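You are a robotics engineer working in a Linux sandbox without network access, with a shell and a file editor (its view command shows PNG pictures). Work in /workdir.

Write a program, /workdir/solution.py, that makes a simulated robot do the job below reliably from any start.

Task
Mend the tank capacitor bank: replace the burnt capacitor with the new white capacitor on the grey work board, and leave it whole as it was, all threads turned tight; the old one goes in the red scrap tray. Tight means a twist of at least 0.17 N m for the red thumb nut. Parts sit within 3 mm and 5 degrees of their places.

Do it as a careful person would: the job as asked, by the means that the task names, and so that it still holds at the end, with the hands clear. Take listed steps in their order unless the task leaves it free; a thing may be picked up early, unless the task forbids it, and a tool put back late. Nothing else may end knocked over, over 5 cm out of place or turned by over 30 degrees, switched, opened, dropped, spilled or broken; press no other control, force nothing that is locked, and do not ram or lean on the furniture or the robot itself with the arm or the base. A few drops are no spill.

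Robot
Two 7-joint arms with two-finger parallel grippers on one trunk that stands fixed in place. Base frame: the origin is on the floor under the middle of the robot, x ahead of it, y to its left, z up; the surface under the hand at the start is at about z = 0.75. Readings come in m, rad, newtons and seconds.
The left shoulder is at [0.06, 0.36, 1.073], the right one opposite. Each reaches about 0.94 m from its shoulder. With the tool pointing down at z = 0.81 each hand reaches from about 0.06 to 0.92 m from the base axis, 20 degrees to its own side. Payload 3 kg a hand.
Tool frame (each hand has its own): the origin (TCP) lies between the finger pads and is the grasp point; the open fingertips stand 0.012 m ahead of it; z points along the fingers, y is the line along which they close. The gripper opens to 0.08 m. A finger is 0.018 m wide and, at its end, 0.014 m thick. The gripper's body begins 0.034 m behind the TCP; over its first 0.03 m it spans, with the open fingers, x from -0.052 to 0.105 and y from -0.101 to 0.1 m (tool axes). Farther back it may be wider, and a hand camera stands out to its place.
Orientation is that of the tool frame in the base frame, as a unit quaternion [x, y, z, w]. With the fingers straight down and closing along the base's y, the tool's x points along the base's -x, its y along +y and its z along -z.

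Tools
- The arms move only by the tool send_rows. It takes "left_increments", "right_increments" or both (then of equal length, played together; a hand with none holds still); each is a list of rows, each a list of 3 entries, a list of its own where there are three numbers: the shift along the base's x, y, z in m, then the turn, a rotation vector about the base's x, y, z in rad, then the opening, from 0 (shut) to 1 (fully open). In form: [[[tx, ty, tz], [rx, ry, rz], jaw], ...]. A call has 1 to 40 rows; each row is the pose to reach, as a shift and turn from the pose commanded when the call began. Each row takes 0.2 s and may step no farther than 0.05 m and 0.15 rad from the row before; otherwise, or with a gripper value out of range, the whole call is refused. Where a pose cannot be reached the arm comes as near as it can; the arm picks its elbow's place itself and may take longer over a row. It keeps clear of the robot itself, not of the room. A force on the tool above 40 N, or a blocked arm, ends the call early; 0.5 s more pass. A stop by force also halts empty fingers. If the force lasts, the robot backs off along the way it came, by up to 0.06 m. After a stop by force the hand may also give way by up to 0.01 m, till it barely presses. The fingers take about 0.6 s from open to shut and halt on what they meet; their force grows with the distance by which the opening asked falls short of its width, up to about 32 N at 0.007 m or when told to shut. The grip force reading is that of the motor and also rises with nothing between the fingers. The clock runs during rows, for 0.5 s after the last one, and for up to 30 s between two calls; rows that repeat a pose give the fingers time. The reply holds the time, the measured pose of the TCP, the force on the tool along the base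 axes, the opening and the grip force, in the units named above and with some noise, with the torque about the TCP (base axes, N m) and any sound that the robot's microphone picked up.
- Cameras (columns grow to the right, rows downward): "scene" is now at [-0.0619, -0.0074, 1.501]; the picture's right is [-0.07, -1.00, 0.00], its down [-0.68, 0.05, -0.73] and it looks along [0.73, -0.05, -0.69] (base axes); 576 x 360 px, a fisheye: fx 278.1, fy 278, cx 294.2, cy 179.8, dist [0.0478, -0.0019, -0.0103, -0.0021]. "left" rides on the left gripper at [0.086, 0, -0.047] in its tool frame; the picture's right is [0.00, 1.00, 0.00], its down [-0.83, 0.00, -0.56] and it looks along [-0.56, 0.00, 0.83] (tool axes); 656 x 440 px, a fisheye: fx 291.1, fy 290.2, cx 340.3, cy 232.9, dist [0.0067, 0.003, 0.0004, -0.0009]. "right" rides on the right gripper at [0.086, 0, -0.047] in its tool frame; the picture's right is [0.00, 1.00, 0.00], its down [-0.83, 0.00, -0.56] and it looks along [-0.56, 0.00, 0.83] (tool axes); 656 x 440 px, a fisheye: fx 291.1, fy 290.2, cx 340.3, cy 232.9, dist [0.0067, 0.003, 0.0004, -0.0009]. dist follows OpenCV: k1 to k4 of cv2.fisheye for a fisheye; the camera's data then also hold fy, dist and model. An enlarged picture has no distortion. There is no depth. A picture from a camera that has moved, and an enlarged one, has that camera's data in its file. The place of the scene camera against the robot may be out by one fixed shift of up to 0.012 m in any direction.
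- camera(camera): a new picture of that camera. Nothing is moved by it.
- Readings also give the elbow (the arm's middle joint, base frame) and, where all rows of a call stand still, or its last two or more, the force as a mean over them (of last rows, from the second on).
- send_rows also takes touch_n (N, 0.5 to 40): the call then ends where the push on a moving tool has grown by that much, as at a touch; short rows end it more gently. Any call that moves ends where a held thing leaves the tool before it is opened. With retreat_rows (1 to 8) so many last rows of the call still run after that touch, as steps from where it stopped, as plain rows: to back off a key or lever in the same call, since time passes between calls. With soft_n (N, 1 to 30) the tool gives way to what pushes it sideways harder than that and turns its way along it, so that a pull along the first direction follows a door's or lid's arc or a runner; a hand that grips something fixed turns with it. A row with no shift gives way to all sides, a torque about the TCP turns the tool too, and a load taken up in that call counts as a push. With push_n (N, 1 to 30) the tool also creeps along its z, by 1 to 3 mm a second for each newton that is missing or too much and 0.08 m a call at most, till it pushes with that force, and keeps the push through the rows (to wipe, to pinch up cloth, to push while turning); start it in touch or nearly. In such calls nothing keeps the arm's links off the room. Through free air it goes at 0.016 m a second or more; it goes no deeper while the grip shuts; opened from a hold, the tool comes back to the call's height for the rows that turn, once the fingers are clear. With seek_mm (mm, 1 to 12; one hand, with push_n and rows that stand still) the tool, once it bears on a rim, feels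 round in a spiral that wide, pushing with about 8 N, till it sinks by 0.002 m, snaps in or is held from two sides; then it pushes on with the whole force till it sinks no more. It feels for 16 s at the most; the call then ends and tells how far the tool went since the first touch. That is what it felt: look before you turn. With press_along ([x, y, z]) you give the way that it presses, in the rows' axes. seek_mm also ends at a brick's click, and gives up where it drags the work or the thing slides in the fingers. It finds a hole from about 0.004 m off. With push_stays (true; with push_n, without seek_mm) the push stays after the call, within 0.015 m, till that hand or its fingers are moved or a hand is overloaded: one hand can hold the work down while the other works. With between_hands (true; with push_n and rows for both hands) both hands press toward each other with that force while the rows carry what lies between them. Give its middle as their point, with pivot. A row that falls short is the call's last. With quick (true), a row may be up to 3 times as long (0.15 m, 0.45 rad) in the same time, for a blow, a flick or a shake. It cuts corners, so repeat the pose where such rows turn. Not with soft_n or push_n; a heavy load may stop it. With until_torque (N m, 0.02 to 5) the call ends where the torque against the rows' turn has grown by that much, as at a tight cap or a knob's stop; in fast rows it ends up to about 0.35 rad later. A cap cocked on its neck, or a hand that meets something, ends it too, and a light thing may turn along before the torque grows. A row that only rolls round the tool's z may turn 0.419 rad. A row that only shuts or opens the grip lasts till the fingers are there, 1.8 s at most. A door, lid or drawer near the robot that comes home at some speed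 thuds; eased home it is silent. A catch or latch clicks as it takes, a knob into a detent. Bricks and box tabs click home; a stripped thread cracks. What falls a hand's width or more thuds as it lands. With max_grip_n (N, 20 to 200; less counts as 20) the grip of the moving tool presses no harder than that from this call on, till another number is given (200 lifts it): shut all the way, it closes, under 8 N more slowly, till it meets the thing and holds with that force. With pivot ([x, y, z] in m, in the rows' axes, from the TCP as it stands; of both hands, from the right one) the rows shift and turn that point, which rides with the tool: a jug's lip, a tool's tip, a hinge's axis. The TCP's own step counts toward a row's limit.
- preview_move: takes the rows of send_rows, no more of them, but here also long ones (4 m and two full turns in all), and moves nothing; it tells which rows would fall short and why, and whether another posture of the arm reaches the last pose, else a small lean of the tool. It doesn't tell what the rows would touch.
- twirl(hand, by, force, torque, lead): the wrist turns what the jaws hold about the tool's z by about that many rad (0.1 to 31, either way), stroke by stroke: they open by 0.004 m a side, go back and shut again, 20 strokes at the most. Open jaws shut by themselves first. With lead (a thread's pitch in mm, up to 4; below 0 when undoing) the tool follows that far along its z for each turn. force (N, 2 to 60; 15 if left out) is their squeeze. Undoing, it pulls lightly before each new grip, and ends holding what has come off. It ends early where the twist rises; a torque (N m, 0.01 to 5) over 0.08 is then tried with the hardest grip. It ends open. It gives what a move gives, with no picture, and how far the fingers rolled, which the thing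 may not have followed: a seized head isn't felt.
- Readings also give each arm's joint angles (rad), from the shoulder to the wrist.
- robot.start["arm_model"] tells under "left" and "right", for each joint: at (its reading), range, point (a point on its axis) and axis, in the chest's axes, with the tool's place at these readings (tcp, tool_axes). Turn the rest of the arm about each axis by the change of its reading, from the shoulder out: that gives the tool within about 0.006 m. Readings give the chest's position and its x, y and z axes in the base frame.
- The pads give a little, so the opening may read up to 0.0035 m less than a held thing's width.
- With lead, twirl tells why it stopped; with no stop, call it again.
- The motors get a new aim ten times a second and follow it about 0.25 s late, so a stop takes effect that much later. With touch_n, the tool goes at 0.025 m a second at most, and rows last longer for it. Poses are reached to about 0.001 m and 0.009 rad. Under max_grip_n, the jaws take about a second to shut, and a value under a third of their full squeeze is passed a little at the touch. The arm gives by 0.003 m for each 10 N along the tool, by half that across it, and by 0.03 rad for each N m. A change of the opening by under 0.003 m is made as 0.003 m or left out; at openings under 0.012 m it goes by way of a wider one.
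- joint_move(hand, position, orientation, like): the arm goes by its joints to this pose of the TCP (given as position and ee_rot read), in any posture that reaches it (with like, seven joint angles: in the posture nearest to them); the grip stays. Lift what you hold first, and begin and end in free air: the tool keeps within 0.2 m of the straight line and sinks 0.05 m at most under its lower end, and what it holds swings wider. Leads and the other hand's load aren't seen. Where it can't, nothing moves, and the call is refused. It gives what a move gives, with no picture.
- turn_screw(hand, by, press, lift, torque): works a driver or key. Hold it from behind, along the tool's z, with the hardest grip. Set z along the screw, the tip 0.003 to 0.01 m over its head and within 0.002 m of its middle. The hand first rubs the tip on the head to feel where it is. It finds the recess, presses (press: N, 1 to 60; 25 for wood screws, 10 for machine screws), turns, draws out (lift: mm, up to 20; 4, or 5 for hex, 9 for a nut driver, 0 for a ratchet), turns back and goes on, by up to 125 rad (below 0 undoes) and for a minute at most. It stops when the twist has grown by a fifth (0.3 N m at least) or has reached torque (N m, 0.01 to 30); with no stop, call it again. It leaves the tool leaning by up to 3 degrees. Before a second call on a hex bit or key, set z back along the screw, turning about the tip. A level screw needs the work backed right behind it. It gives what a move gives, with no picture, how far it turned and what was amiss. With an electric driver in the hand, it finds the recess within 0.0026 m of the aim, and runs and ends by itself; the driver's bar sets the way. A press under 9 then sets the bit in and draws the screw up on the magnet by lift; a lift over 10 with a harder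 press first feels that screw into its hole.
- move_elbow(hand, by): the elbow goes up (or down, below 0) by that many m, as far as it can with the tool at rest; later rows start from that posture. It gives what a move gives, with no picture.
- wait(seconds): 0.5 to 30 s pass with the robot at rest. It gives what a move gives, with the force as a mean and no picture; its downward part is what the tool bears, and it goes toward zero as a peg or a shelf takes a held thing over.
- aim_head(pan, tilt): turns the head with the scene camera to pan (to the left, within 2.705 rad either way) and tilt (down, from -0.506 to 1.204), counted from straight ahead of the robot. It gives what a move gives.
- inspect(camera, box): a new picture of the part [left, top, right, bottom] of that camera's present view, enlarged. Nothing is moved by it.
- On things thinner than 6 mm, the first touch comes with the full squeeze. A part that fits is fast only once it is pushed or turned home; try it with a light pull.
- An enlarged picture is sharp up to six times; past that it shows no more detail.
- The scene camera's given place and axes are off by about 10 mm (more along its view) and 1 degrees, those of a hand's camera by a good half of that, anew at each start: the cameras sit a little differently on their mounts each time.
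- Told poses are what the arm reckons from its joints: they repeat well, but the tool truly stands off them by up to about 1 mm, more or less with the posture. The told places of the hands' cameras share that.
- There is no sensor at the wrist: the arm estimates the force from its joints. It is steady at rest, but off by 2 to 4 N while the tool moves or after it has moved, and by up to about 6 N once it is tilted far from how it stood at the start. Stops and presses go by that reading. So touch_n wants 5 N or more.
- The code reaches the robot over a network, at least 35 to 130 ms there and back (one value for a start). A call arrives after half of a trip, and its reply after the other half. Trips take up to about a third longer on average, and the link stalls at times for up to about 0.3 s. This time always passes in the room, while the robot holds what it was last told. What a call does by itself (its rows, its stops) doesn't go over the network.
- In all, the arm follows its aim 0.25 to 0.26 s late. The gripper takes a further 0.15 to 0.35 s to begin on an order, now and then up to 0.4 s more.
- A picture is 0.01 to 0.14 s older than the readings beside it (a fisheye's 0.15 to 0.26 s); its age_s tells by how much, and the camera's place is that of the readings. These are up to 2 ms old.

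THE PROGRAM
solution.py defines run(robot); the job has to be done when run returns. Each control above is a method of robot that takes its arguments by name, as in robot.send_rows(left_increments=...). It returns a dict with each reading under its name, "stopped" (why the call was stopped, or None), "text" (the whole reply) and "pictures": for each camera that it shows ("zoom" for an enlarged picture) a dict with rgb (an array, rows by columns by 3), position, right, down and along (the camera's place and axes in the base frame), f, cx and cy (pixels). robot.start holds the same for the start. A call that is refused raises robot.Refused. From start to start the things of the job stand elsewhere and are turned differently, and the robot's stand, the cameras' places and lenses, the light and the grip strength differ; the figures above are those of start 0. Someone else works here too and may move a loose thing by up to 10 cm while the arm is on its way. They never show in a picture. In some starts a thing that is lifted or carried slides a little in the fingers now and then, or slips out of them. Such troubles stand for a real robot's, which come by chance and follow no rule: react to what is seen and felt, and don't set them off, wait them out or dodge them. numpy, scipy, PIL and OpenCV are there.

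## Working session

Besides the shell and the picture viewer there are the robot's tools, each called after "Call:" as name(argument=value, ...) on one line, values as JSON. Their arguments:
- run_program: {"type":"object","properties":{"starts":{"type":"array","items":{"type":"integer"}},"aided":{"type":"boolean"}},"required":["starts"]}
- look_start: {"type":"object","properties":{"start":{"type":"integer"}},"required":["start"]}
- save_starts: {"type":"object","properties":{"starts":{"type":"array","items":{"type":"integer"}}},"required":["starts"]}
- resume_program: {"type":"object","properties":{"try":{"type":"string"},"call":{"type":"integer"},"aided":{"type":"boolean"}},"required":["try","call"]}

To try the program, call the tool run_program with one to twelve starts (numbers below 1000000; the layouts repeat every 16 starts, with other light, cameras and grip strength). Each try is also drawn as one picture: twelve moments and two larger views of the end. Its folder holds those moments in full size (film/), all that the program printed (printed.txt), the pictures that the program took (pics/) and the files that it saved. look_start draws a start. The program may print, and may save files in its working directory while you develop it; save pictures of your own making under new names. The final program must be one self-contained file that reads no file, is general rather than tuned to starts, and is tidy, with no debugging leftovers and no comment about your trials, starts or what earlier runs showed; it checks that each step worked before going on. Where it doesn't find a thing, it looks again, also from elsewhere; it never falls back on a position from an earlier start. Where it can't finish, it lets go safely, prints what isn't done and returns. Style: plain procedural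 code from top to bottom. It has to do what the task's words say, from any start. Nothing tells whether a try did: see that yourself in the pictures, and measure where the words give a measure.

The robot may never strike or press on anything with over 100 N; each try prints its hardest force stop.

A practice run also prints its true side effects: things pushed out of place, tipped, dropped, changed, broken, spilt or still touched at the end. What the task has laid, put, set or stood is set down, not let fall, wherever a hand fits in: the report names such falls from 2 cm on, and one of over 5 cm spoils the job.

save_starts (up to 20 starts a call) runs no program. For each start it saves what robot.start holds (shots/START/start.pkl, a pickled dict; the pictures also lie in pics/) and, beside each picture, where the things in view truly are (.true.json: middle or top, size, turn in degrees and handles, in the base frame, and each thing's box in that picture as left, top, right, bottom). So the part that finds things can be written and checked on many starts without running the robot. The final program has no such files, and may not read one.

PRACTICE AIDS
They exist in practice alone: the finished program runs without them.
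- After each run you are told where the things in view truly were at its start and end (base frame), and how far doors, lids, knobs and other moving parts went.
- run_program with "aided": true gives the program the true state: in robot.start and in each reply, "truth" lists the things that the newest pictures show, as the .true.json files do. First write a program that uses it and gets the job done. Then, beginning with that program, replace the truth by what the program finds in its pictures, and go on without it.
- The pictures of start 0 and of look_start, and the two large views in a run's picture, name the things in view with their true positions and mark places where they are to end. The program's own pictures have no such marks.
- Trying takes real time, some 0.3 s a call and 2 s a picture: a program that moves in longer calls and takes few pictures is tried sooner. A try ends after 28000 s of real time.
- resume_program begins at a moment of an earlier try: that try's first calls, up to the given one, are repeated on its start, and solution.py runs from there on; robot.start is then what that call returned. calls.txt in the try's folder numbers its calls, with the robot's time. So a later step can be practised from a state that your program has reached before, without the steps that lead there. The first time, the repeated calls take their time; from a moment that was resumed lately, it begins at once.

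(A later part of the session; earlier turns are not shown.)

View /workdir/m.png

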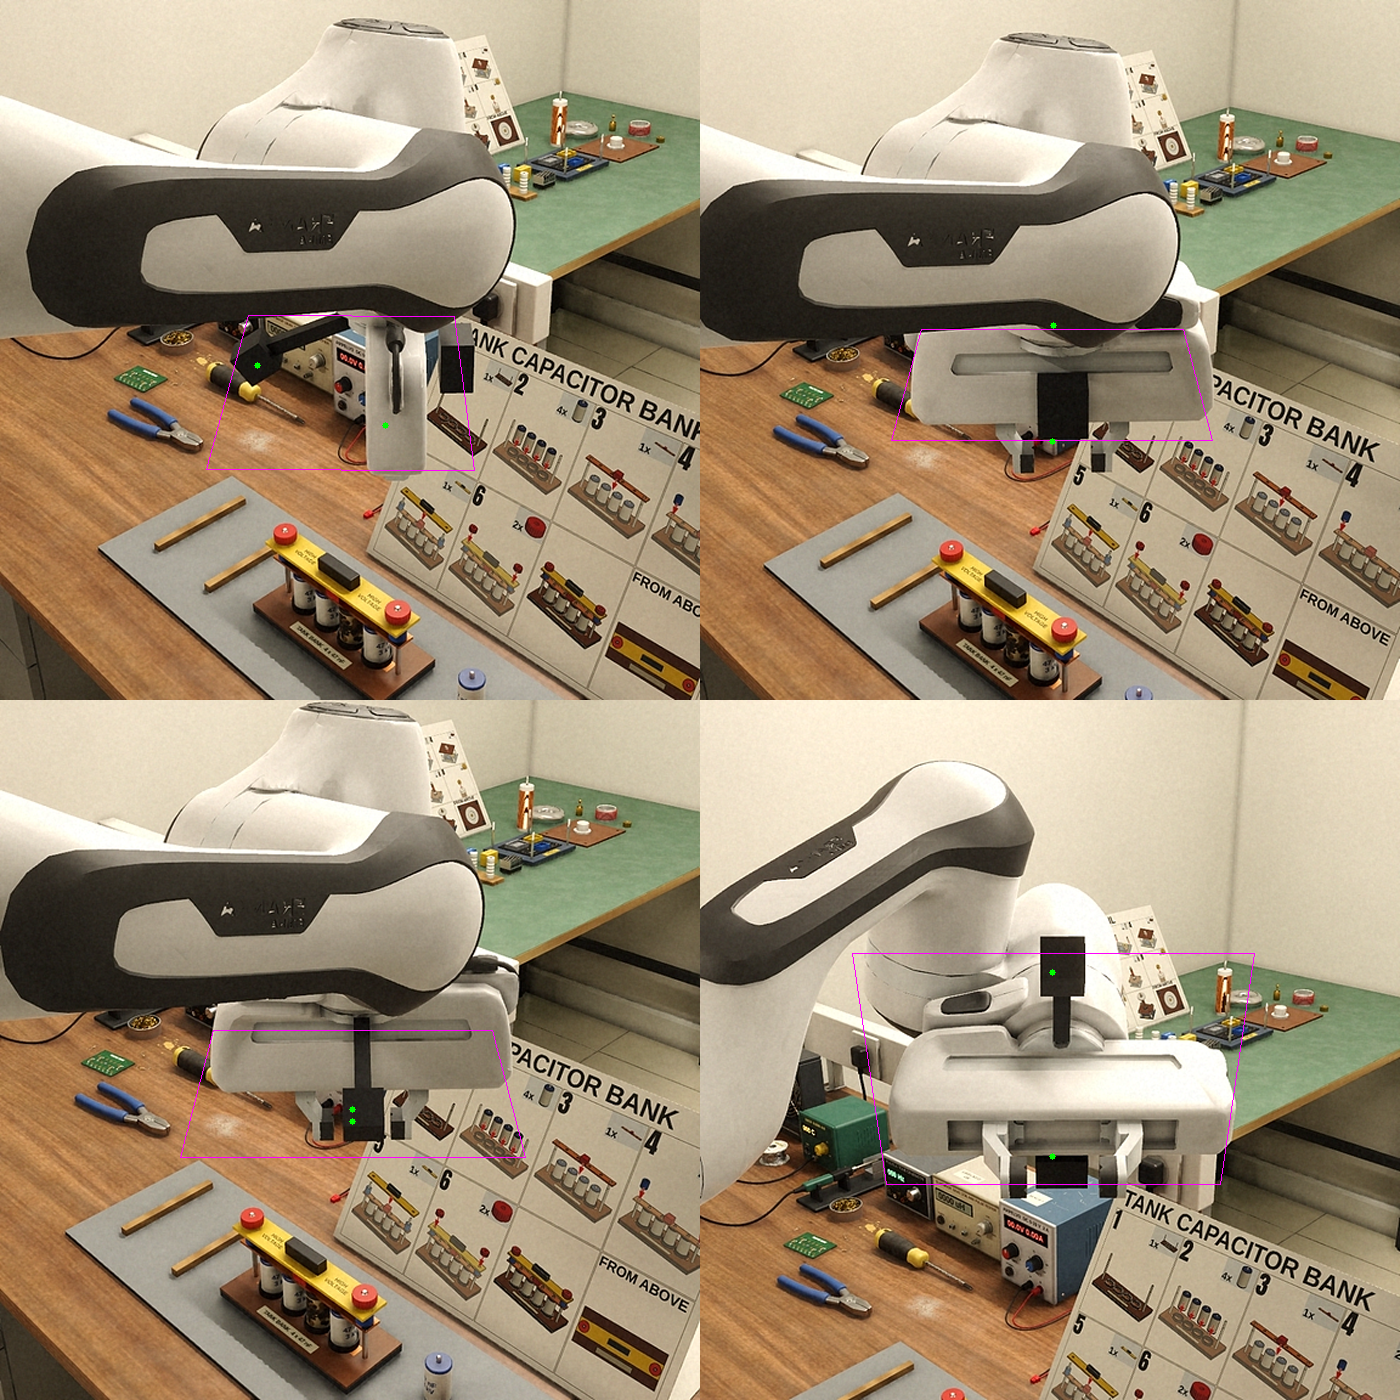

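```bash
cd /workdir && python3 - <<'E'
import cv2,numpy as np
ims=[cv2.imread(f'/workdir/runs/023_start72/pics/{n}_left.png') for n in (175,182,193,200)]
cv2.imwrite('/workdir/m.png',np.vstack([np.hstack(ims[:2]),np.hstack(ims[2:])]))
E
cat dev/lg.py; cat dev/snapall.sh; cat dev/snap.py; cat dev/calls.py
```

```text
import pickle,cv2,numpy as np,importlib.util,sys,os
def load(path,n=None):
    out=[]
    with open(f'/workdir/runs/{path}/log.pkl','rb') as f:
        while n is None or len(out)<=n:
            try: out.append(pickle.load(f))
            except EOFError: break
    return out
def unpack(r):
    r=dict(r); r['pictures']={k:dict(p,rgb=cv2.imdecode(p['rgb'],1)) for k,p in (r.get('pictures') or {}).items()}; return r
def module(path='/workdir/pure.py'):
    sp=importlib.util.spec_from_file_location('S',path); S=importlib.util.module_from_spec(sp); sp.loader.exec_module(S); return S
class End(Exception): pass
class Replay:
    """gives the recorded replies in order, whatever is asked (of the same kind)"""
    class Refused(Exception): pass
    def __init__(s,log,stop=None): s.log=log; s.n=0; s.start=unpack(log[0][2]); s.stop=stop or len(log)-1
    def __getattr__(s,name):
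        def g(**k):
            if s.n>=s.stop: raise End('end')
            if s.log[s.n+1][0]!=name: raise End('call %d is %s, asked %s'%(s.n+1,s.log[s.n+1][0],name))
            s.n+=1; return unpack(s.log[s.n][2])
        return g
sys.path.insert(0,'/workdir/dev')
from tracer import fmt,TRUE,attach
#!/bin/bash
# snapall.sh 017
export OMP_NUM_THREADS=1 OPENBLAS_NUM_THREADS=1
ls /workdir/runs | grep "^$1_" | xargs -P2 -I{} python3 /workdir/dev/snap.py {} /workdir/dev/v$1.py
from vw import *
# saves, for each picture of a run, the state just after it was taken; and each sink
run,path=sys.argv[1],sys.argv[2]; out=[]
def state(S):
    W=S.world; names={id(getattr(S,k)):k for k in ('NUT','SLEEVE','CAPACITOR','BURNT','BAR','GUARD','BASE','TRAY','BOARD')}
    return dict(things=[dict(copy.deepcopy({k:v for k,v in t.items() if k!='shape'}),shape=names[id(t['shape'])]) for t in W['things']],held=W['held'] and W['held']['name'],mount=W['mount'].copy(),gain=W['gain'].copy(),table=W['table'],reading={k:v for k,v in W['reading'].items() if k!='pictures'},opening=W['opening'])
def hook(S,R):
    f=S.take_picture
    def g():
        p=f(); out.append(('pic',R.n,state(S),R.log[R.n][2])); return p
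    S.take_picture=g; h=S.sink
    def sink(*a):
        st=state(S); r=h(*a); out.append(('sink',R.n,state(S),(a,r,st))); return r
    S.sink=sink
    S.print=lambda *a:None
L=load(run); S,R=replay(run,len(L)-1,path,hook); print(run,R.n,len(L)-1)
os.makedirs('/tmp/snap',exist_ok=True); pickle.dump(out,open(f'/tmp/snap/{run}.pkl','wb'))
from lg import *
import re
from scipy.spatial.transform import Rotation as Rot
def show(run,a,b):
    L=load(run)
    for i in range(a,min(b,len(L))):
        n,k,r=L[i]
        if n=='camera': print(i,'camera'); continue
        if 'refused' in r: print(i,n,r); continue
        d=''
        if n=='send_rows' and 'left_increments' in k:
            rows=k['left_increments']; d='%d rows to %s rz %.2f jaw %.0f %s'%(len(rows),(np.array(rows[-1][0])*1e3).round(1),rows[-1][1][2],rows[-1][2]*80,{x:y for x,y in k.items() if x!='left_increments'} or '')
        if n=='twirl': d=' | '.join(l for l in r['text'].split('\n') if re.match('fingers|strokes|stopped',l))[:110]
        if 'left_position' not in r: print(i,n,r['text'][:100]); continue
        P=np.linalg.inv(TRUE)@np.r_[r['left_position'],1]
        print(i,r['t'],d or n,'->',(P[:3]*1e3).round(1),'o%.1f'%(r['left_opening']*1e3),'F',r['left_wrist_force'],'Tz',r['left_wrist_torque'][2],(r['stopped'] or '')[:50],'SOUND' if 'sound' in r['text'] else '')
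if __name__=='__main__': show(sys.argv[1],int(sys.argv[2]),int(sys.argv[3]))
```

View /workdir/m.png

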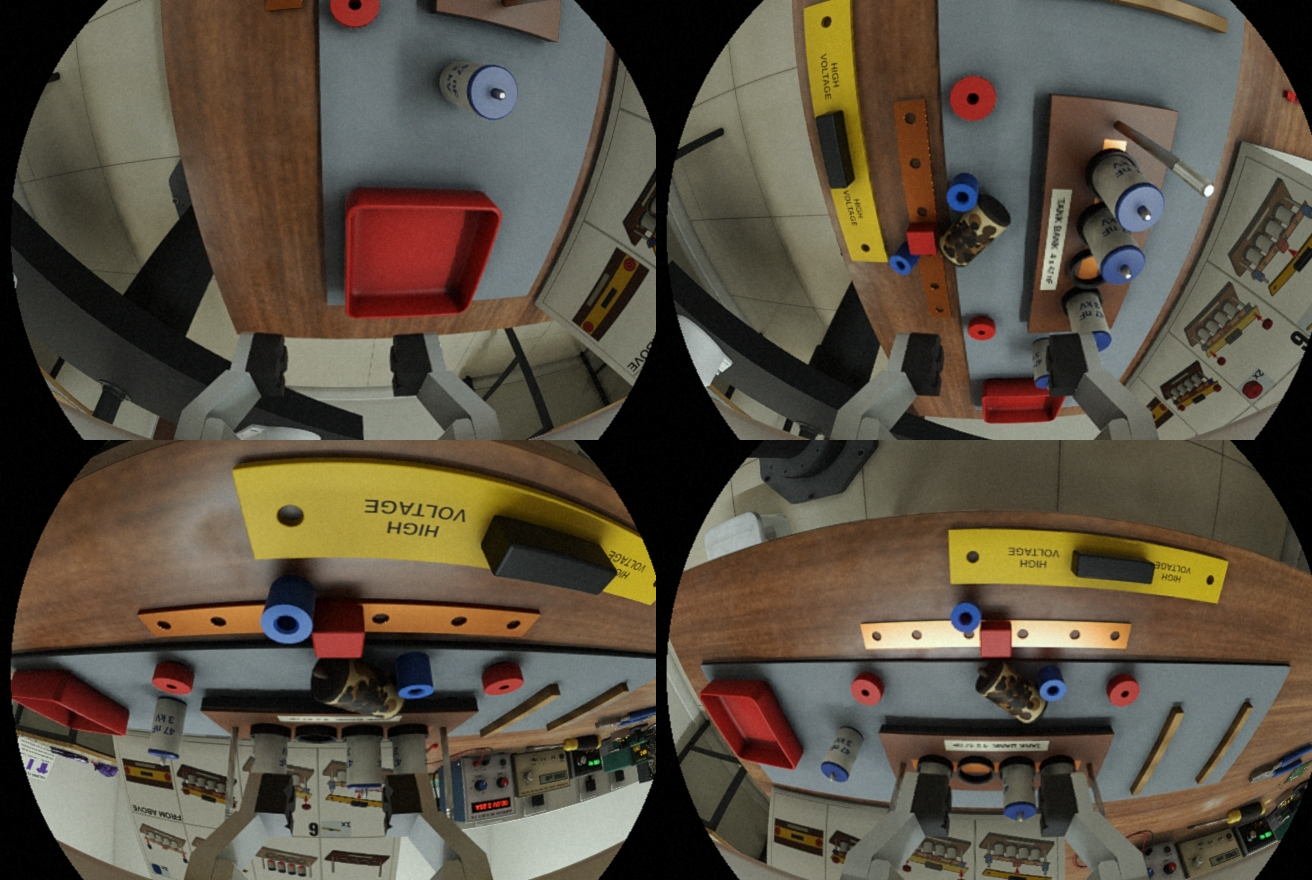

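```bash
cd /workdir && cat dev/dropper.py; cat dev/ed.py; sed -n 1,200p dev/mock.py | cut -c1-260
```

```text
_rng=np.random.default_rng(); _lift=lift; _send=send; _due={}
def lift(thing):
    _lift(thing)
    _due.clear()
    if not thing['toppled'] and _rng.random()<dict(nut=.15,sleeve=.08,burnt=.12,new=.5,guard=.15,bus=.05)[thing['name'].split()[0]]: _due.update(rows=int(_rng.integers(1,11)))
_done={}
def send(rows,**options):
    if _due and world['held'] and not options:
        k=_due['rows']
        if k>len(rows): _due['rows']-=len(rows)
        else:
            _due.clear(); h=world['held']; o=(h['shape']['width']+0.008)/FULL_OPENING
            k=max(k-1,0); rows=[[r[0],r[1],r[2] if i<k else o] for i,r in enumerate(rows[:k+2])]
            world['reading']=world['robot'].send_rows(left_increments=rows)
            print('DROP',h['name'],'t',world['reading']['t'])
            return _send([row(UP*0.0)])
    return _send(rows,**options)
def sub(f,a,b):
    f='/workdir/src/'+{x[0]:x for x in __import__('os').listdir('/workdir/src')}[f]
    s=open(f).read(); assert s.count(a)==1,(f,s.count(a),a); open(f,'w').write(s.replace(a,b))
def func(f,name,new):
    import re
    f='/workdir/src/'+{x[0]:x for x in __import__('os').listdir('/workdir/src')}[f]
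    s=open(f).read(); m=re.search(r'^def %s\(.*?(?=^def |^# ---|^@|\Z)'%name,s,re.S|re.M); assert m,name
    open(f,'w').write(s[:m.start()]+(new.strip('\n')+'\n\n\n' if new.strip() else '')+s[m.end():])
"""python3 dev/mock.py LAYOUT SEED [faults]   faults: slide, drop=N:mode, move=name"""
import pickle,json,sys,os,time,importlib.util,numpy as np,cv2
from numpy.linalg import inv,norm
from scipy.spatial.transform import Rotation as Rot
sp=importlib.util.spec_from_file_location('M','/workdir/pure.py'); M=importlib.util.module_from_spec(sp); sp.loader.exec_module(M)
pose,carry,nudged,UP=M.pose,M.carry,M.nudged,M.UP
RED,BLUE,WHITE,YEL,BROWN,GREY,DARK,COP,MET=(200,45,40),(50,75,160),(205,200,185),(230,200,40),(135,80,55),(140,140,140),(35,28,24),(220,140,80),(170,165,160)
def dense(solids,step=0.0015):
    out=[]
    for s in solids:
        lo,hi=s['corners'].min(0),s['corners'].max(0)
        g=np.stack(np.meshgrid(*[np.linspace(a,b,int((b-a)/step)+2) for a,b in zip(lo,hi)]),-1).reshape(-1,3)
        d=(g@s['normals'].T-s['offsets']).max(1); out+=[g[(d<1e-6)&(d>-step)],s['corners']]
    return np.vstack(out)
def mk(name,kind,T,cols,extra=()):
    sol=list(zip(kind['filled'],cols+[cols[-1]]*30))+list(extra)
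    return dict(name=name,kind=kind,T=T,sol=sol,pts=dense(kind['filled']) if 'width' in kind else None,seat=None,home=T.copy())
NOM=pose(); NOM[:3,:3]=np.array([[0,1,0],[-0.8269,0,-0.5624],[-0.5624,0,0.8269]]).T; NOM[:3,:3]=Rot.from_matrix(NOM[:3,:3]).as_matrix(); NOM[:3,3]=[0.086,0,-0.047]
class Robot:
    class Refused(Exception): pass
    def __init__(s,n,seed,faults):
        s.rng=r=np.random.default_rng(seed); s.faults=faults; s.start=pickle.load(open(f'/workdir/shots/{n}/start.pkl','rb'))
        tr=[t for c in ('left','scene','right') for t in json.load(open(f'/workdir/shots/{n}/pics/000_{c}.true.json'))['things']]
        cap=[t for t in tr if t['name']=='white capacitor' and t['centre'][2]<0.79][0]; tray=[t for t in tr if t['name']=='red scrap tray'][0]
        B=pose((0.7636,0.0567,0.756),(0,0,np.pi/4)); s.base=mk('base',M.BASE,B.copy(),[BROWN,(30,29,28),MET,MET,DARK])
        s.things=[mk('board',M.BOARD,B,[GREY,(180,140,80),(180,140,80),(170,165,150)]),s.base]
        def seat(name,kind,x,z,cols,extra=()):
            t=mk(name,kind,B@pose((x,0,z)),cols,extra); t['seat']=(x,z); t['x']=x; s.things.append(t); return t
        bot=[(M.disc(0.0261,-0.0001,0.002),BLUE)]
        for k,x in enumerate(M.CUPS):
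            if k==1: seat('burnt',M.BURNT,x,M.CAPACITOR_SEAT,[(45,38,33)])
            else: seat('cap%d'%k,M.CAPACITOR,x,M.CAPACITOR_SEAT,[BLUE,WHITE,BLUE,MET])
        seat('bar',M.BAR,0,M.BAR_SEAT,[RED,COP]); seat('guard',M.GUARD,0,M.GUARD_SEAT,[YEL,DARK])
        for k,x in enumerate(M.STUDS):
            seat('sleeve%d'%k,M.SLEEVE,x,M.SLEEVE_SEAT,[BLUE]); seat('nut%d'%k,M.NUT,x,M.NUT_SEAT,[RED])['gap']=-0.0002
        s.things.append(mk('new',M.CAPACITOR,pose(np.r_[cap['centre'][:2],0.756]),[BLUE,WHITE,BLUE,MET]))
        s.things.append(mk('tray',M.TRAY,pose(np.r_[tray['top'][:2],0.756],(0,0,np.radians(tray['yaw']))),[(170,35,30),RED]))
        s.C=pose(s.start['left_position'],Rot.from_quat(s.start['left_ee_rot']).as_rotvec()); s.o=0.08; s.held=None; s.t=0; s.picks=0; s.npic=0
        s.r={k:v for k,v in s.start.items() if k!='pictures'}; s.err=np.zeros(3); s.off=r.normal(0,0.0003,3); s.cpu=time.process_time(); s.own=0
        s.mount=pose(r.normal(0,[0.004,0.004,0.008]),r.normal(0,0.006,3)); s.cast=r.uniform(0.93,1.07,3)*r.uniform(0.6,1.1)
        p=s.pic=s.start['pictures']['left']; v,u=np.mgrid[:440,:656]; x,y=(u-p['cx'])/p['f'],(v-p['cy'])/p['fy']; rd=np.hypot(x,y)+1e-9; th=rd.copy()
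        for _ in range(6): th=rd/np.polyval([*p['dist'][::-1],1],th**2)
        s.rays=np.dstack([x/rd*np.sin(th),y/rd*np.sin(th),np.cos(th)]).astype(np.float32); s.heading=None
    def log(s,*a): print('   [mock %.0f]'%s.t,*a,flush=True)
    def true(s): return nudged(s.C,s.err+s.off)
    def enter(s): s.own+=time.process_time()-s.cpu; s.t+=time.process_time()-s.cpu+0.1
    def reply(s,stopped=None,text=''):
        T=nudged(s.C,s.err); s.r.update(left_position=T[:3,3].round(4).tolist(),left_ee_rot=Rot.from_matrix(T[:3,:3]).as_quat().round(3).tolist(),left_opening=round(s.o,4),t=round(s.t,1),stopped=stopped,text=text)
        s.cpu=time.process_time(); return dict(s.r)
    def named(s,n): return [t for t in s.things if t['name']==n][0]
    def inside(s,P,skip=()):
        hits=[]
        if (P[:,2]<0.75-0.0002).any(): hits.append('table')
        lo,hi=P.min(0),P.max(0)
        for t in s.things:
            if t['name'] in skip: continue
            c=carry(t['T'],t['kind']['bulk'][:]) if 'box' not in t or t['box'][0] is not t['T'] else None
            if c is not None: t['box']=(t['T'],c.min(0),c.max(0))
            a,b=t['box'][1:]
            if (lo>b).any() or (hi<a).any(): continue
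            Q=P[((P>a)&(P<b)).all(1)]
            if not len(Q): continue
            d=carry(inv(t['T']),Q)@t['kind']['normals'].T-t['kind']['offsets']
            if (np.maximum.reduceat(d,t['kind']['firsts'],axis=1)<-0.0003).any(): hits.append(t['name'])
        return hits
    def seat_of(s,t,T):
        L=inv(s.base['T'])@T; k=t['kind']
        if M.lean_of(L)>0.06: return None
        xs,z={id(M.NUT):(M.STUDS,M.NUT_START),id(M.SLEEVE):(M.STUDS,M.SLEEVE_SEAT),id(M.BAR):((0,),M.BAR_SEAT),id(M.GUARD):((0,),M.GUARD_SEAT)}.get(id(k),(M.CUPS,M.CAPACITOR_SEAT))
        for x in xs:
            e=np.hypot(L[0,3]-x,abs(L[1,3])+(0.084*abs(np.sin(M.yaw_of(L))) if k['form']=='strip' else 0))
            if e<(0.004 if t.get('on') else 0.0014): return x,z,L[2,3]-z
    def blocked(s,T):
        h=s.held; skip=[h['name']] if h else []
        hits=s.inside(carry(T,M.hand_points(s.o+0.002*bool(h))),skip)
        if h and 'gap' not in h:
            H=T@h['grip']; st=s.seat_of(h,H)
            if st:
                h['on']=(inv(s.base['T'])@H)[2,3]<(0.099 if st[1]>0.05 else 0.02)
                if st[2]<-0.0012: hits.append('seat')
            else: h['on']=False; hits+=s.inside(carry(H,h['pts'][::3]),skip)
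        return hits
    def land(s,t,T):
        if t['kind'] is M.SLEEVE and T[2,2]<-0.05: T=T@pose(UP*0.018,(np.pi,0,0))
        lean=M.lean_of(T); ax=M.unit(np.cross(T[:3,2],UP)); tip={id(M.NUT):1.25,id(M.GUARD):1.3,id(M.BAR):1.15,id(M.SLEEVE):0.76}.get(id(t['kind']),0.48); rest=0 if lean<tip else 2.16 if t['kind'] is M.GUARD else np.pi if lean>1.95 and t['kind'] is M.NUT else 
        if st and not any(o['seat']==st[:2] for o in s.things if o is not t):
            t['seat']=st[:2]; t['T']=s.base['T']@pose((st[0],0,st[1]),UP*(M.yaw_of(T)-M.yaw_of(s.base['T']))*(t['kind']['form']!='strip'))
            if t['kind'] is M.NUT: t['gap']=0.006
            return st[2]
        M.world['table']=0.75; H=M.relief([dict(pose=o['T'],shape=o['kind']) for o in s.things if o is not t]); c=M.clearance(carry(T,t['pts']),H); t['T']=nudged(T,-UP*c); return c
    def jaw(s,o):
        T=s.true()
        if s.held:
            if o>s.o+0.002:
                h=s.held; s.held=None
                if 'gap' not in h:
                    f=s.land(h,h['T']); s.log('release',h['name'],'seat' if h['seat'] else np.round((inv(s.base['T'])@h['T'])[:3,3]*1e3),'fall %.1f'%(f*1e3),'lean %.2f'%M.lean_of(h['T']))
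                s.o=o
            return
        if o<s.o:
            for t in s.things:
                if t['pts'] is None: continue
                P=carry(inv(T)@t['T'],t['pts']); P=P[(abs(P[:,0])<0.009)&(P[:,2]>-0.01)&(P[:,2]<0.012)&(abs(P[:,1])<s.o/2+0.001)]
                if len(P) and np.ptp(P[:,1])>o:
                    s.o=np.ptp(P[:,1])-0.0007; s.held=t; t['grip']=pose((0,-(P[:,1].max()+P[:,1].min())/2,0))@inv(T)@t['T']; t['on']=bool(t['seat']); t['z0']=T[2,3]
                    if 'gap' not in t: t['seat']=None; s.picked(t)
                    return
        s.o=o
    def picked(s,t):
        s.picks+=1; t['z0']=s.true()[2,3]; t['fault']=s.faults.get('drop%d'%s.picks) or ('slide' if 'slide' in s.faults and s.rng.random()<0.4 else None)
        a=M.hand_angles(s.C); s.log('pick',s.picks,t['name'],'grip',(t['grip'][:3,3]*1e3).round(1),'heading %.0f tilt %.2f'%(np.degrees(a[0]),a[1]))
    def step(s,C,touch):
        h=s.held; T=nudged(C,s.err+s.off); turn=M.turn_between(s.C,C)[2]
        if h and 'gap' in h:
            h['gap']=float(np.clip(h['gap']+turn/2/np.pi*0.001,-0.0003,0.006)); h['T']=s.base['T']@pose((h['seat'][0],0,M.NUT_SEAT+max(h['gap'],0)))
            if T[2,3]-h['z0']>0.0025:
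                if h['gap']<0.006: s.err=s.err*(1,1,0)+UP*(h['z0']+0.001-C[2,3]-s.off[2]); s.C=C; return None
                del h['gap']; h['seat']=None; h['grip']=inv(M.at_height(T,h['z0']))@h['T']; s.picked(h)
            else: s.err[2]=np.clip(s.err[2],-0.0005,0.0005)
        hits=s.blocked(T)
        if hits and not (C[2,3]>s.C[2,3]+1e-5 and s.blocked(s.true())):
            if not touch: s.log('CRASH',hits,C[:3,3].round(3))
            elif hits!=['seat']: s.log('touch',hits)
            return 'touch'
        s.C=C
        if h and 'gap' not in h:
            h['T']=T@h['grip']
            if h.get('fault') and T[2,3]-h['z0']>0.03:
                f=h.pop('fault')
                if f=='slide': h['grip']=pose(UP*s.rng.uniform(0.002,0.004))@h['grip']; s.log('slide'); return None
                s.held=None; s.o=0.0; h['on']=False; T0=h['T']
                for _ in range(500):
                    D=T0 if f=='back' else nudged(T0,np.r_[s.rng.normal(0,0.06,2),0.1],UP*s.rng.normal(0,0.4 if h['kind']['form']=='strip' else 3))
                    if f in('lie','flip'): D=nudged(D,turn=D[:3,0]*s.rng.choice([-1,1])*(np.pi/2 if f=='lie' else 3.1))
                    h['seat']=None; s.land(h,D); P=carry(h['T'],h['pts']); L=carry(inv(s.base['T']),P)
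                    if f=='back' or (P[:,2].min()<0.757 and not (L[:,1].min()<0.104 and L[:,1].max()>0.096) and L[:,1].min()>-0.03 and L[:,1].max()<0.19): break
                s.log('DROP',h['name'],f,np.round((inv(s.base['T'])@h['T'])[:3,3]*1e3),'yaw %.0f'%np.degrees(M.yaw_of(h['T']))); return 'the held thing left the tool'
        m=s.faults.get('move')
        if m and s.picks>=int(s.faults.get('after',0)) and not s.held and M.distance(T,s.named(m)['T'])<0.13:
            t=s.named(m); del s.faults['move']; group=[t]+([o for o in s.things if o['seat']] if m=='base' else [])
            for _ in range(500):
                a=s.rng.uniform(0,7); D=nudged(t['T'],np.r_[np.cos(a),np.sin(a),0]*s.rng.uniform(0.04,0.1),UP*s.rng.normal(0,0.2)); P=carry(D,t['kind']['bulk'])
                M.world['table']=0.75; H=M.relief([dict(pose=o['T'],shape=o['kind']) for o in s.things if not any(o is g for g in group)])
                if np.ptp(M.floor_under(P,cv2.dilate(H,np.ones((15,15),np.uint8))))<0.001 and abs(M.clearance(P,H))<0.001 and (m!='base' or norm(D[:2,3]-(0.06,0.36))<0.75): break
            X=D@inv(t['T'])
            for o in group: o['T']=X@o['T']
            s.log('MOVED',m,np.round((inv(s.things[0]['T'])@t['T'])[:3,3]*1e3))
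    def send_rows(s,left_increments=None,right_increments=None,touch_n=None):
        s.enter(); rows=left_increments or right_increments; json.dumps(rows); a=np.zeros(3); b=np.zeros(3)
        if not 0<len(rows)<=40: raise s.Refused('rows %d'%len(rows))
        for d,r,j in rows:
            w=(Rot.from_rotvec(r)*Rot.from_rotvec(b).inv()).as_rotvec(); pure=norm(d-a)<1e-9 and norm(w[:2])<1e-6
            if norm(d-a)>0.05 or norm(w)>(0.419 if pure else 0.15) or not 0<=j<=1: raise s.Refused('step %s %s %s'%(d-a,w,j))
            a,b=np.array(d),np.array(r)
        s.t+=0.5
        if right_increments: s.t+=0.2*len(rows); return s.reply()
        C0=s.C.copy()
        for d,r,j in rows:
            G=nudged(C0,d,r); A=s.C.copy(); w=M.turn_between(A,G); o=s.o; s.jaw(j*0.08); s.t+=0.2 if abs(o-s.o)<0.003 or M.distance(A,G)>0 else 1.0
            n=int(max(M.distance(A,G)/(0.0005 if touch_n else 0.008),norm(w)/0.1))+1
            to=G[:3,3]-0.207*G[:3,2]-M.LEFT_SHOULDER; al=to@G[:3,2]
            if np.hypot(al,norm(to-al*G[:3,2])-0.088)>0.7195 or abs(M.hand_angles(G)[0]-M.middle_heading(G))>2.85: s.log('OUT OF REACH',G[:3,3].round(3),M.hand_angles(G).round(2)); return s.reply()
            for k in range(1,n+1):
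                stop=s.step(nudged(A,(G-A)[:3,3]*k/n,w*k/n),touch_n)
                if stop: s.t+=0.5; return s.reply(stop)
        if not touch_n and M.distance(C0,s.C)>0.0001 and not (s.held and 'gap' in s.held): s.err=s.rng.normal(0,0.0003,3)
        return s.reply()
    def wait(s,seconds): s.enter(); s.t+=seconds; return s.reply()
    def preview_move(s,left_increments): s.enter(); assert len(left_increments)<=40; s.cpu=time.process_time(); return dict(text='every row is in reach')
    def twirl(s,hand,by,force,torque,lead):
        s.enter(); s.jaw(0); h=s.held; g=h['gap']; h['gap']=max(g-by/6.28*0.001,-0.0003); s.jaw(0.037); s.t+=5; a=(g-h['gap'])*6280; s.log('twirl',h['name'],round(a,2))
        return s.reply(None,'fingers rolled: %.2f\n'%(a+0.1)+('stopped: the twist' if a<by-0.01 else ''))
    def camera(s,camera):
        s.enter(); T=s.true(); Cm=T@s.mount@NOM; told=nudged(s.C,s.err)@NOM; eye=Cm[:3,3]; R=s.rays@Cm[:3,:3].T.astype(np.float32)
        z=np.where(R[...,2]<-1e-3,(0.75-eye[2])/np.minimum(R[...,2],-1e-3),9).astype(np.float32); L=carry(inv(s.things[0]['T']),eye+R*z[...,None])
        im=np.where(((L[...,1]<0.2)&(L[...,0]>-0.38)&(z<9))[...,None],np.float32((150,100,62))*(1+0.08*np.sin(L[...,1:2]*700)),np.float32((170,160,135))).astype(np.float32)
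        cam=dict(s.pic,eye=eye,axes=Cm[:3,:3])
        for F,sol in [(t['T'],t['sol']) for t in s.things]+[(T,[(x,(45,42,38)) for x in M.fingers(round(s.o*1000))['filled']])]:
            e=carry(inv(F),eye)
            for x,col in sol:
                px=M.project(cam,carry(F,np.vstack([x['points'],x['corners']]))); u0,v0=np.clip(px.min(0)-3,0,700).astype(int); u1,v1=np.clip(px.max(0)+4,0,700).astype(int)
                if u1<=u0 or v1<=v0 or u0>=656 or v0>=440: continue
                N=(x['normals']@F[:3,:3].T).astype(np.float32); sl=R[v0:v1,u0:u1]@N.T+np.float32(1e-9); cr=(x['offsets']-x['normals']@e).astype(np.float32)/sl
                en=np.where(sl<0,cr,0); k=en.argmax(-1); en=en.max(-1); hit=(en<np.where(sl>0,cr,9).min(-1))&(en<z[v0:v1,u0:u1])&(en>0)
                z[v0:v1,u0:u1][hit]=en[hit]; im[v0:v1,u0:u1][hit]=np.float32(col)*(0.75+0.25*N[k[hit]]@np.float32((-0.3,0.2,0.93)))[:,None]
        im=np.clip(cv2.GaussianBlur(im,(0,0),0.8)*s.cast+s.rng.normal(0,2,im.shape),0,255).astype(np.uint8); s.npic+=1; s.last=im
        p=dict(s.pic,rgb=im,position=told[:3,3],right=told[:3,0],down=told[:3,1],along=told[:3,2]); s.cpu=time.process_time()
        return dict(pictures={'left':p},text='',stopped=None)
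    def verdict(s):
        bad=[t['name'] for t in s.things if t['name'] not in ('board','base','tray','burnt') and not t['seat']]+[t['name']+' loose' for t in s.things if t.get('gap',-1)>-0.0002]
        if abs(carry(inv(s.named('tray')['T']),s.named('burnt')['T'][:3,3])).max()>0.045: bad.append('burnt')
        print('VERDICT','ok' if not bad else bad,'t %.0f own cpu %.0f pictures %d'%(s.t,s.own,s.npic))
if __name__=='__main__':
    os.makedirs('/tmp/mock',exist_ok=True); os.chdir('/tmp/mock')
    R=Robot(int(sys.argv[1]),int(sys.argv[2]),dict((a.split('=')+[1])[:2] for a in sys.argv[3:]))
    sp=importlib.util.spec_from_file_location('S',os.environ.get('SOL','/workdir/pure.py')); S=importlib.util.module_from_spec(sp); sp.loader.exec_module(S)
    if os.environ.get('TR'): import importlib.machinery as im; im.SourceFileLoader('tr','/workdir/dev/tracer.py').load_module().attach(S,int(os.environ['TR'])); print('true mount',((R.mount@NOM-NOM)[:3,3]*1e3).round(1),(Rot.from_matrix(R.mount[:3,:3]).as_rotve
    try: S.run(R)
    finally: R.verdict(); cv2.imwrite('/tmp/mock/last.png',R.last[...,::-1])
```

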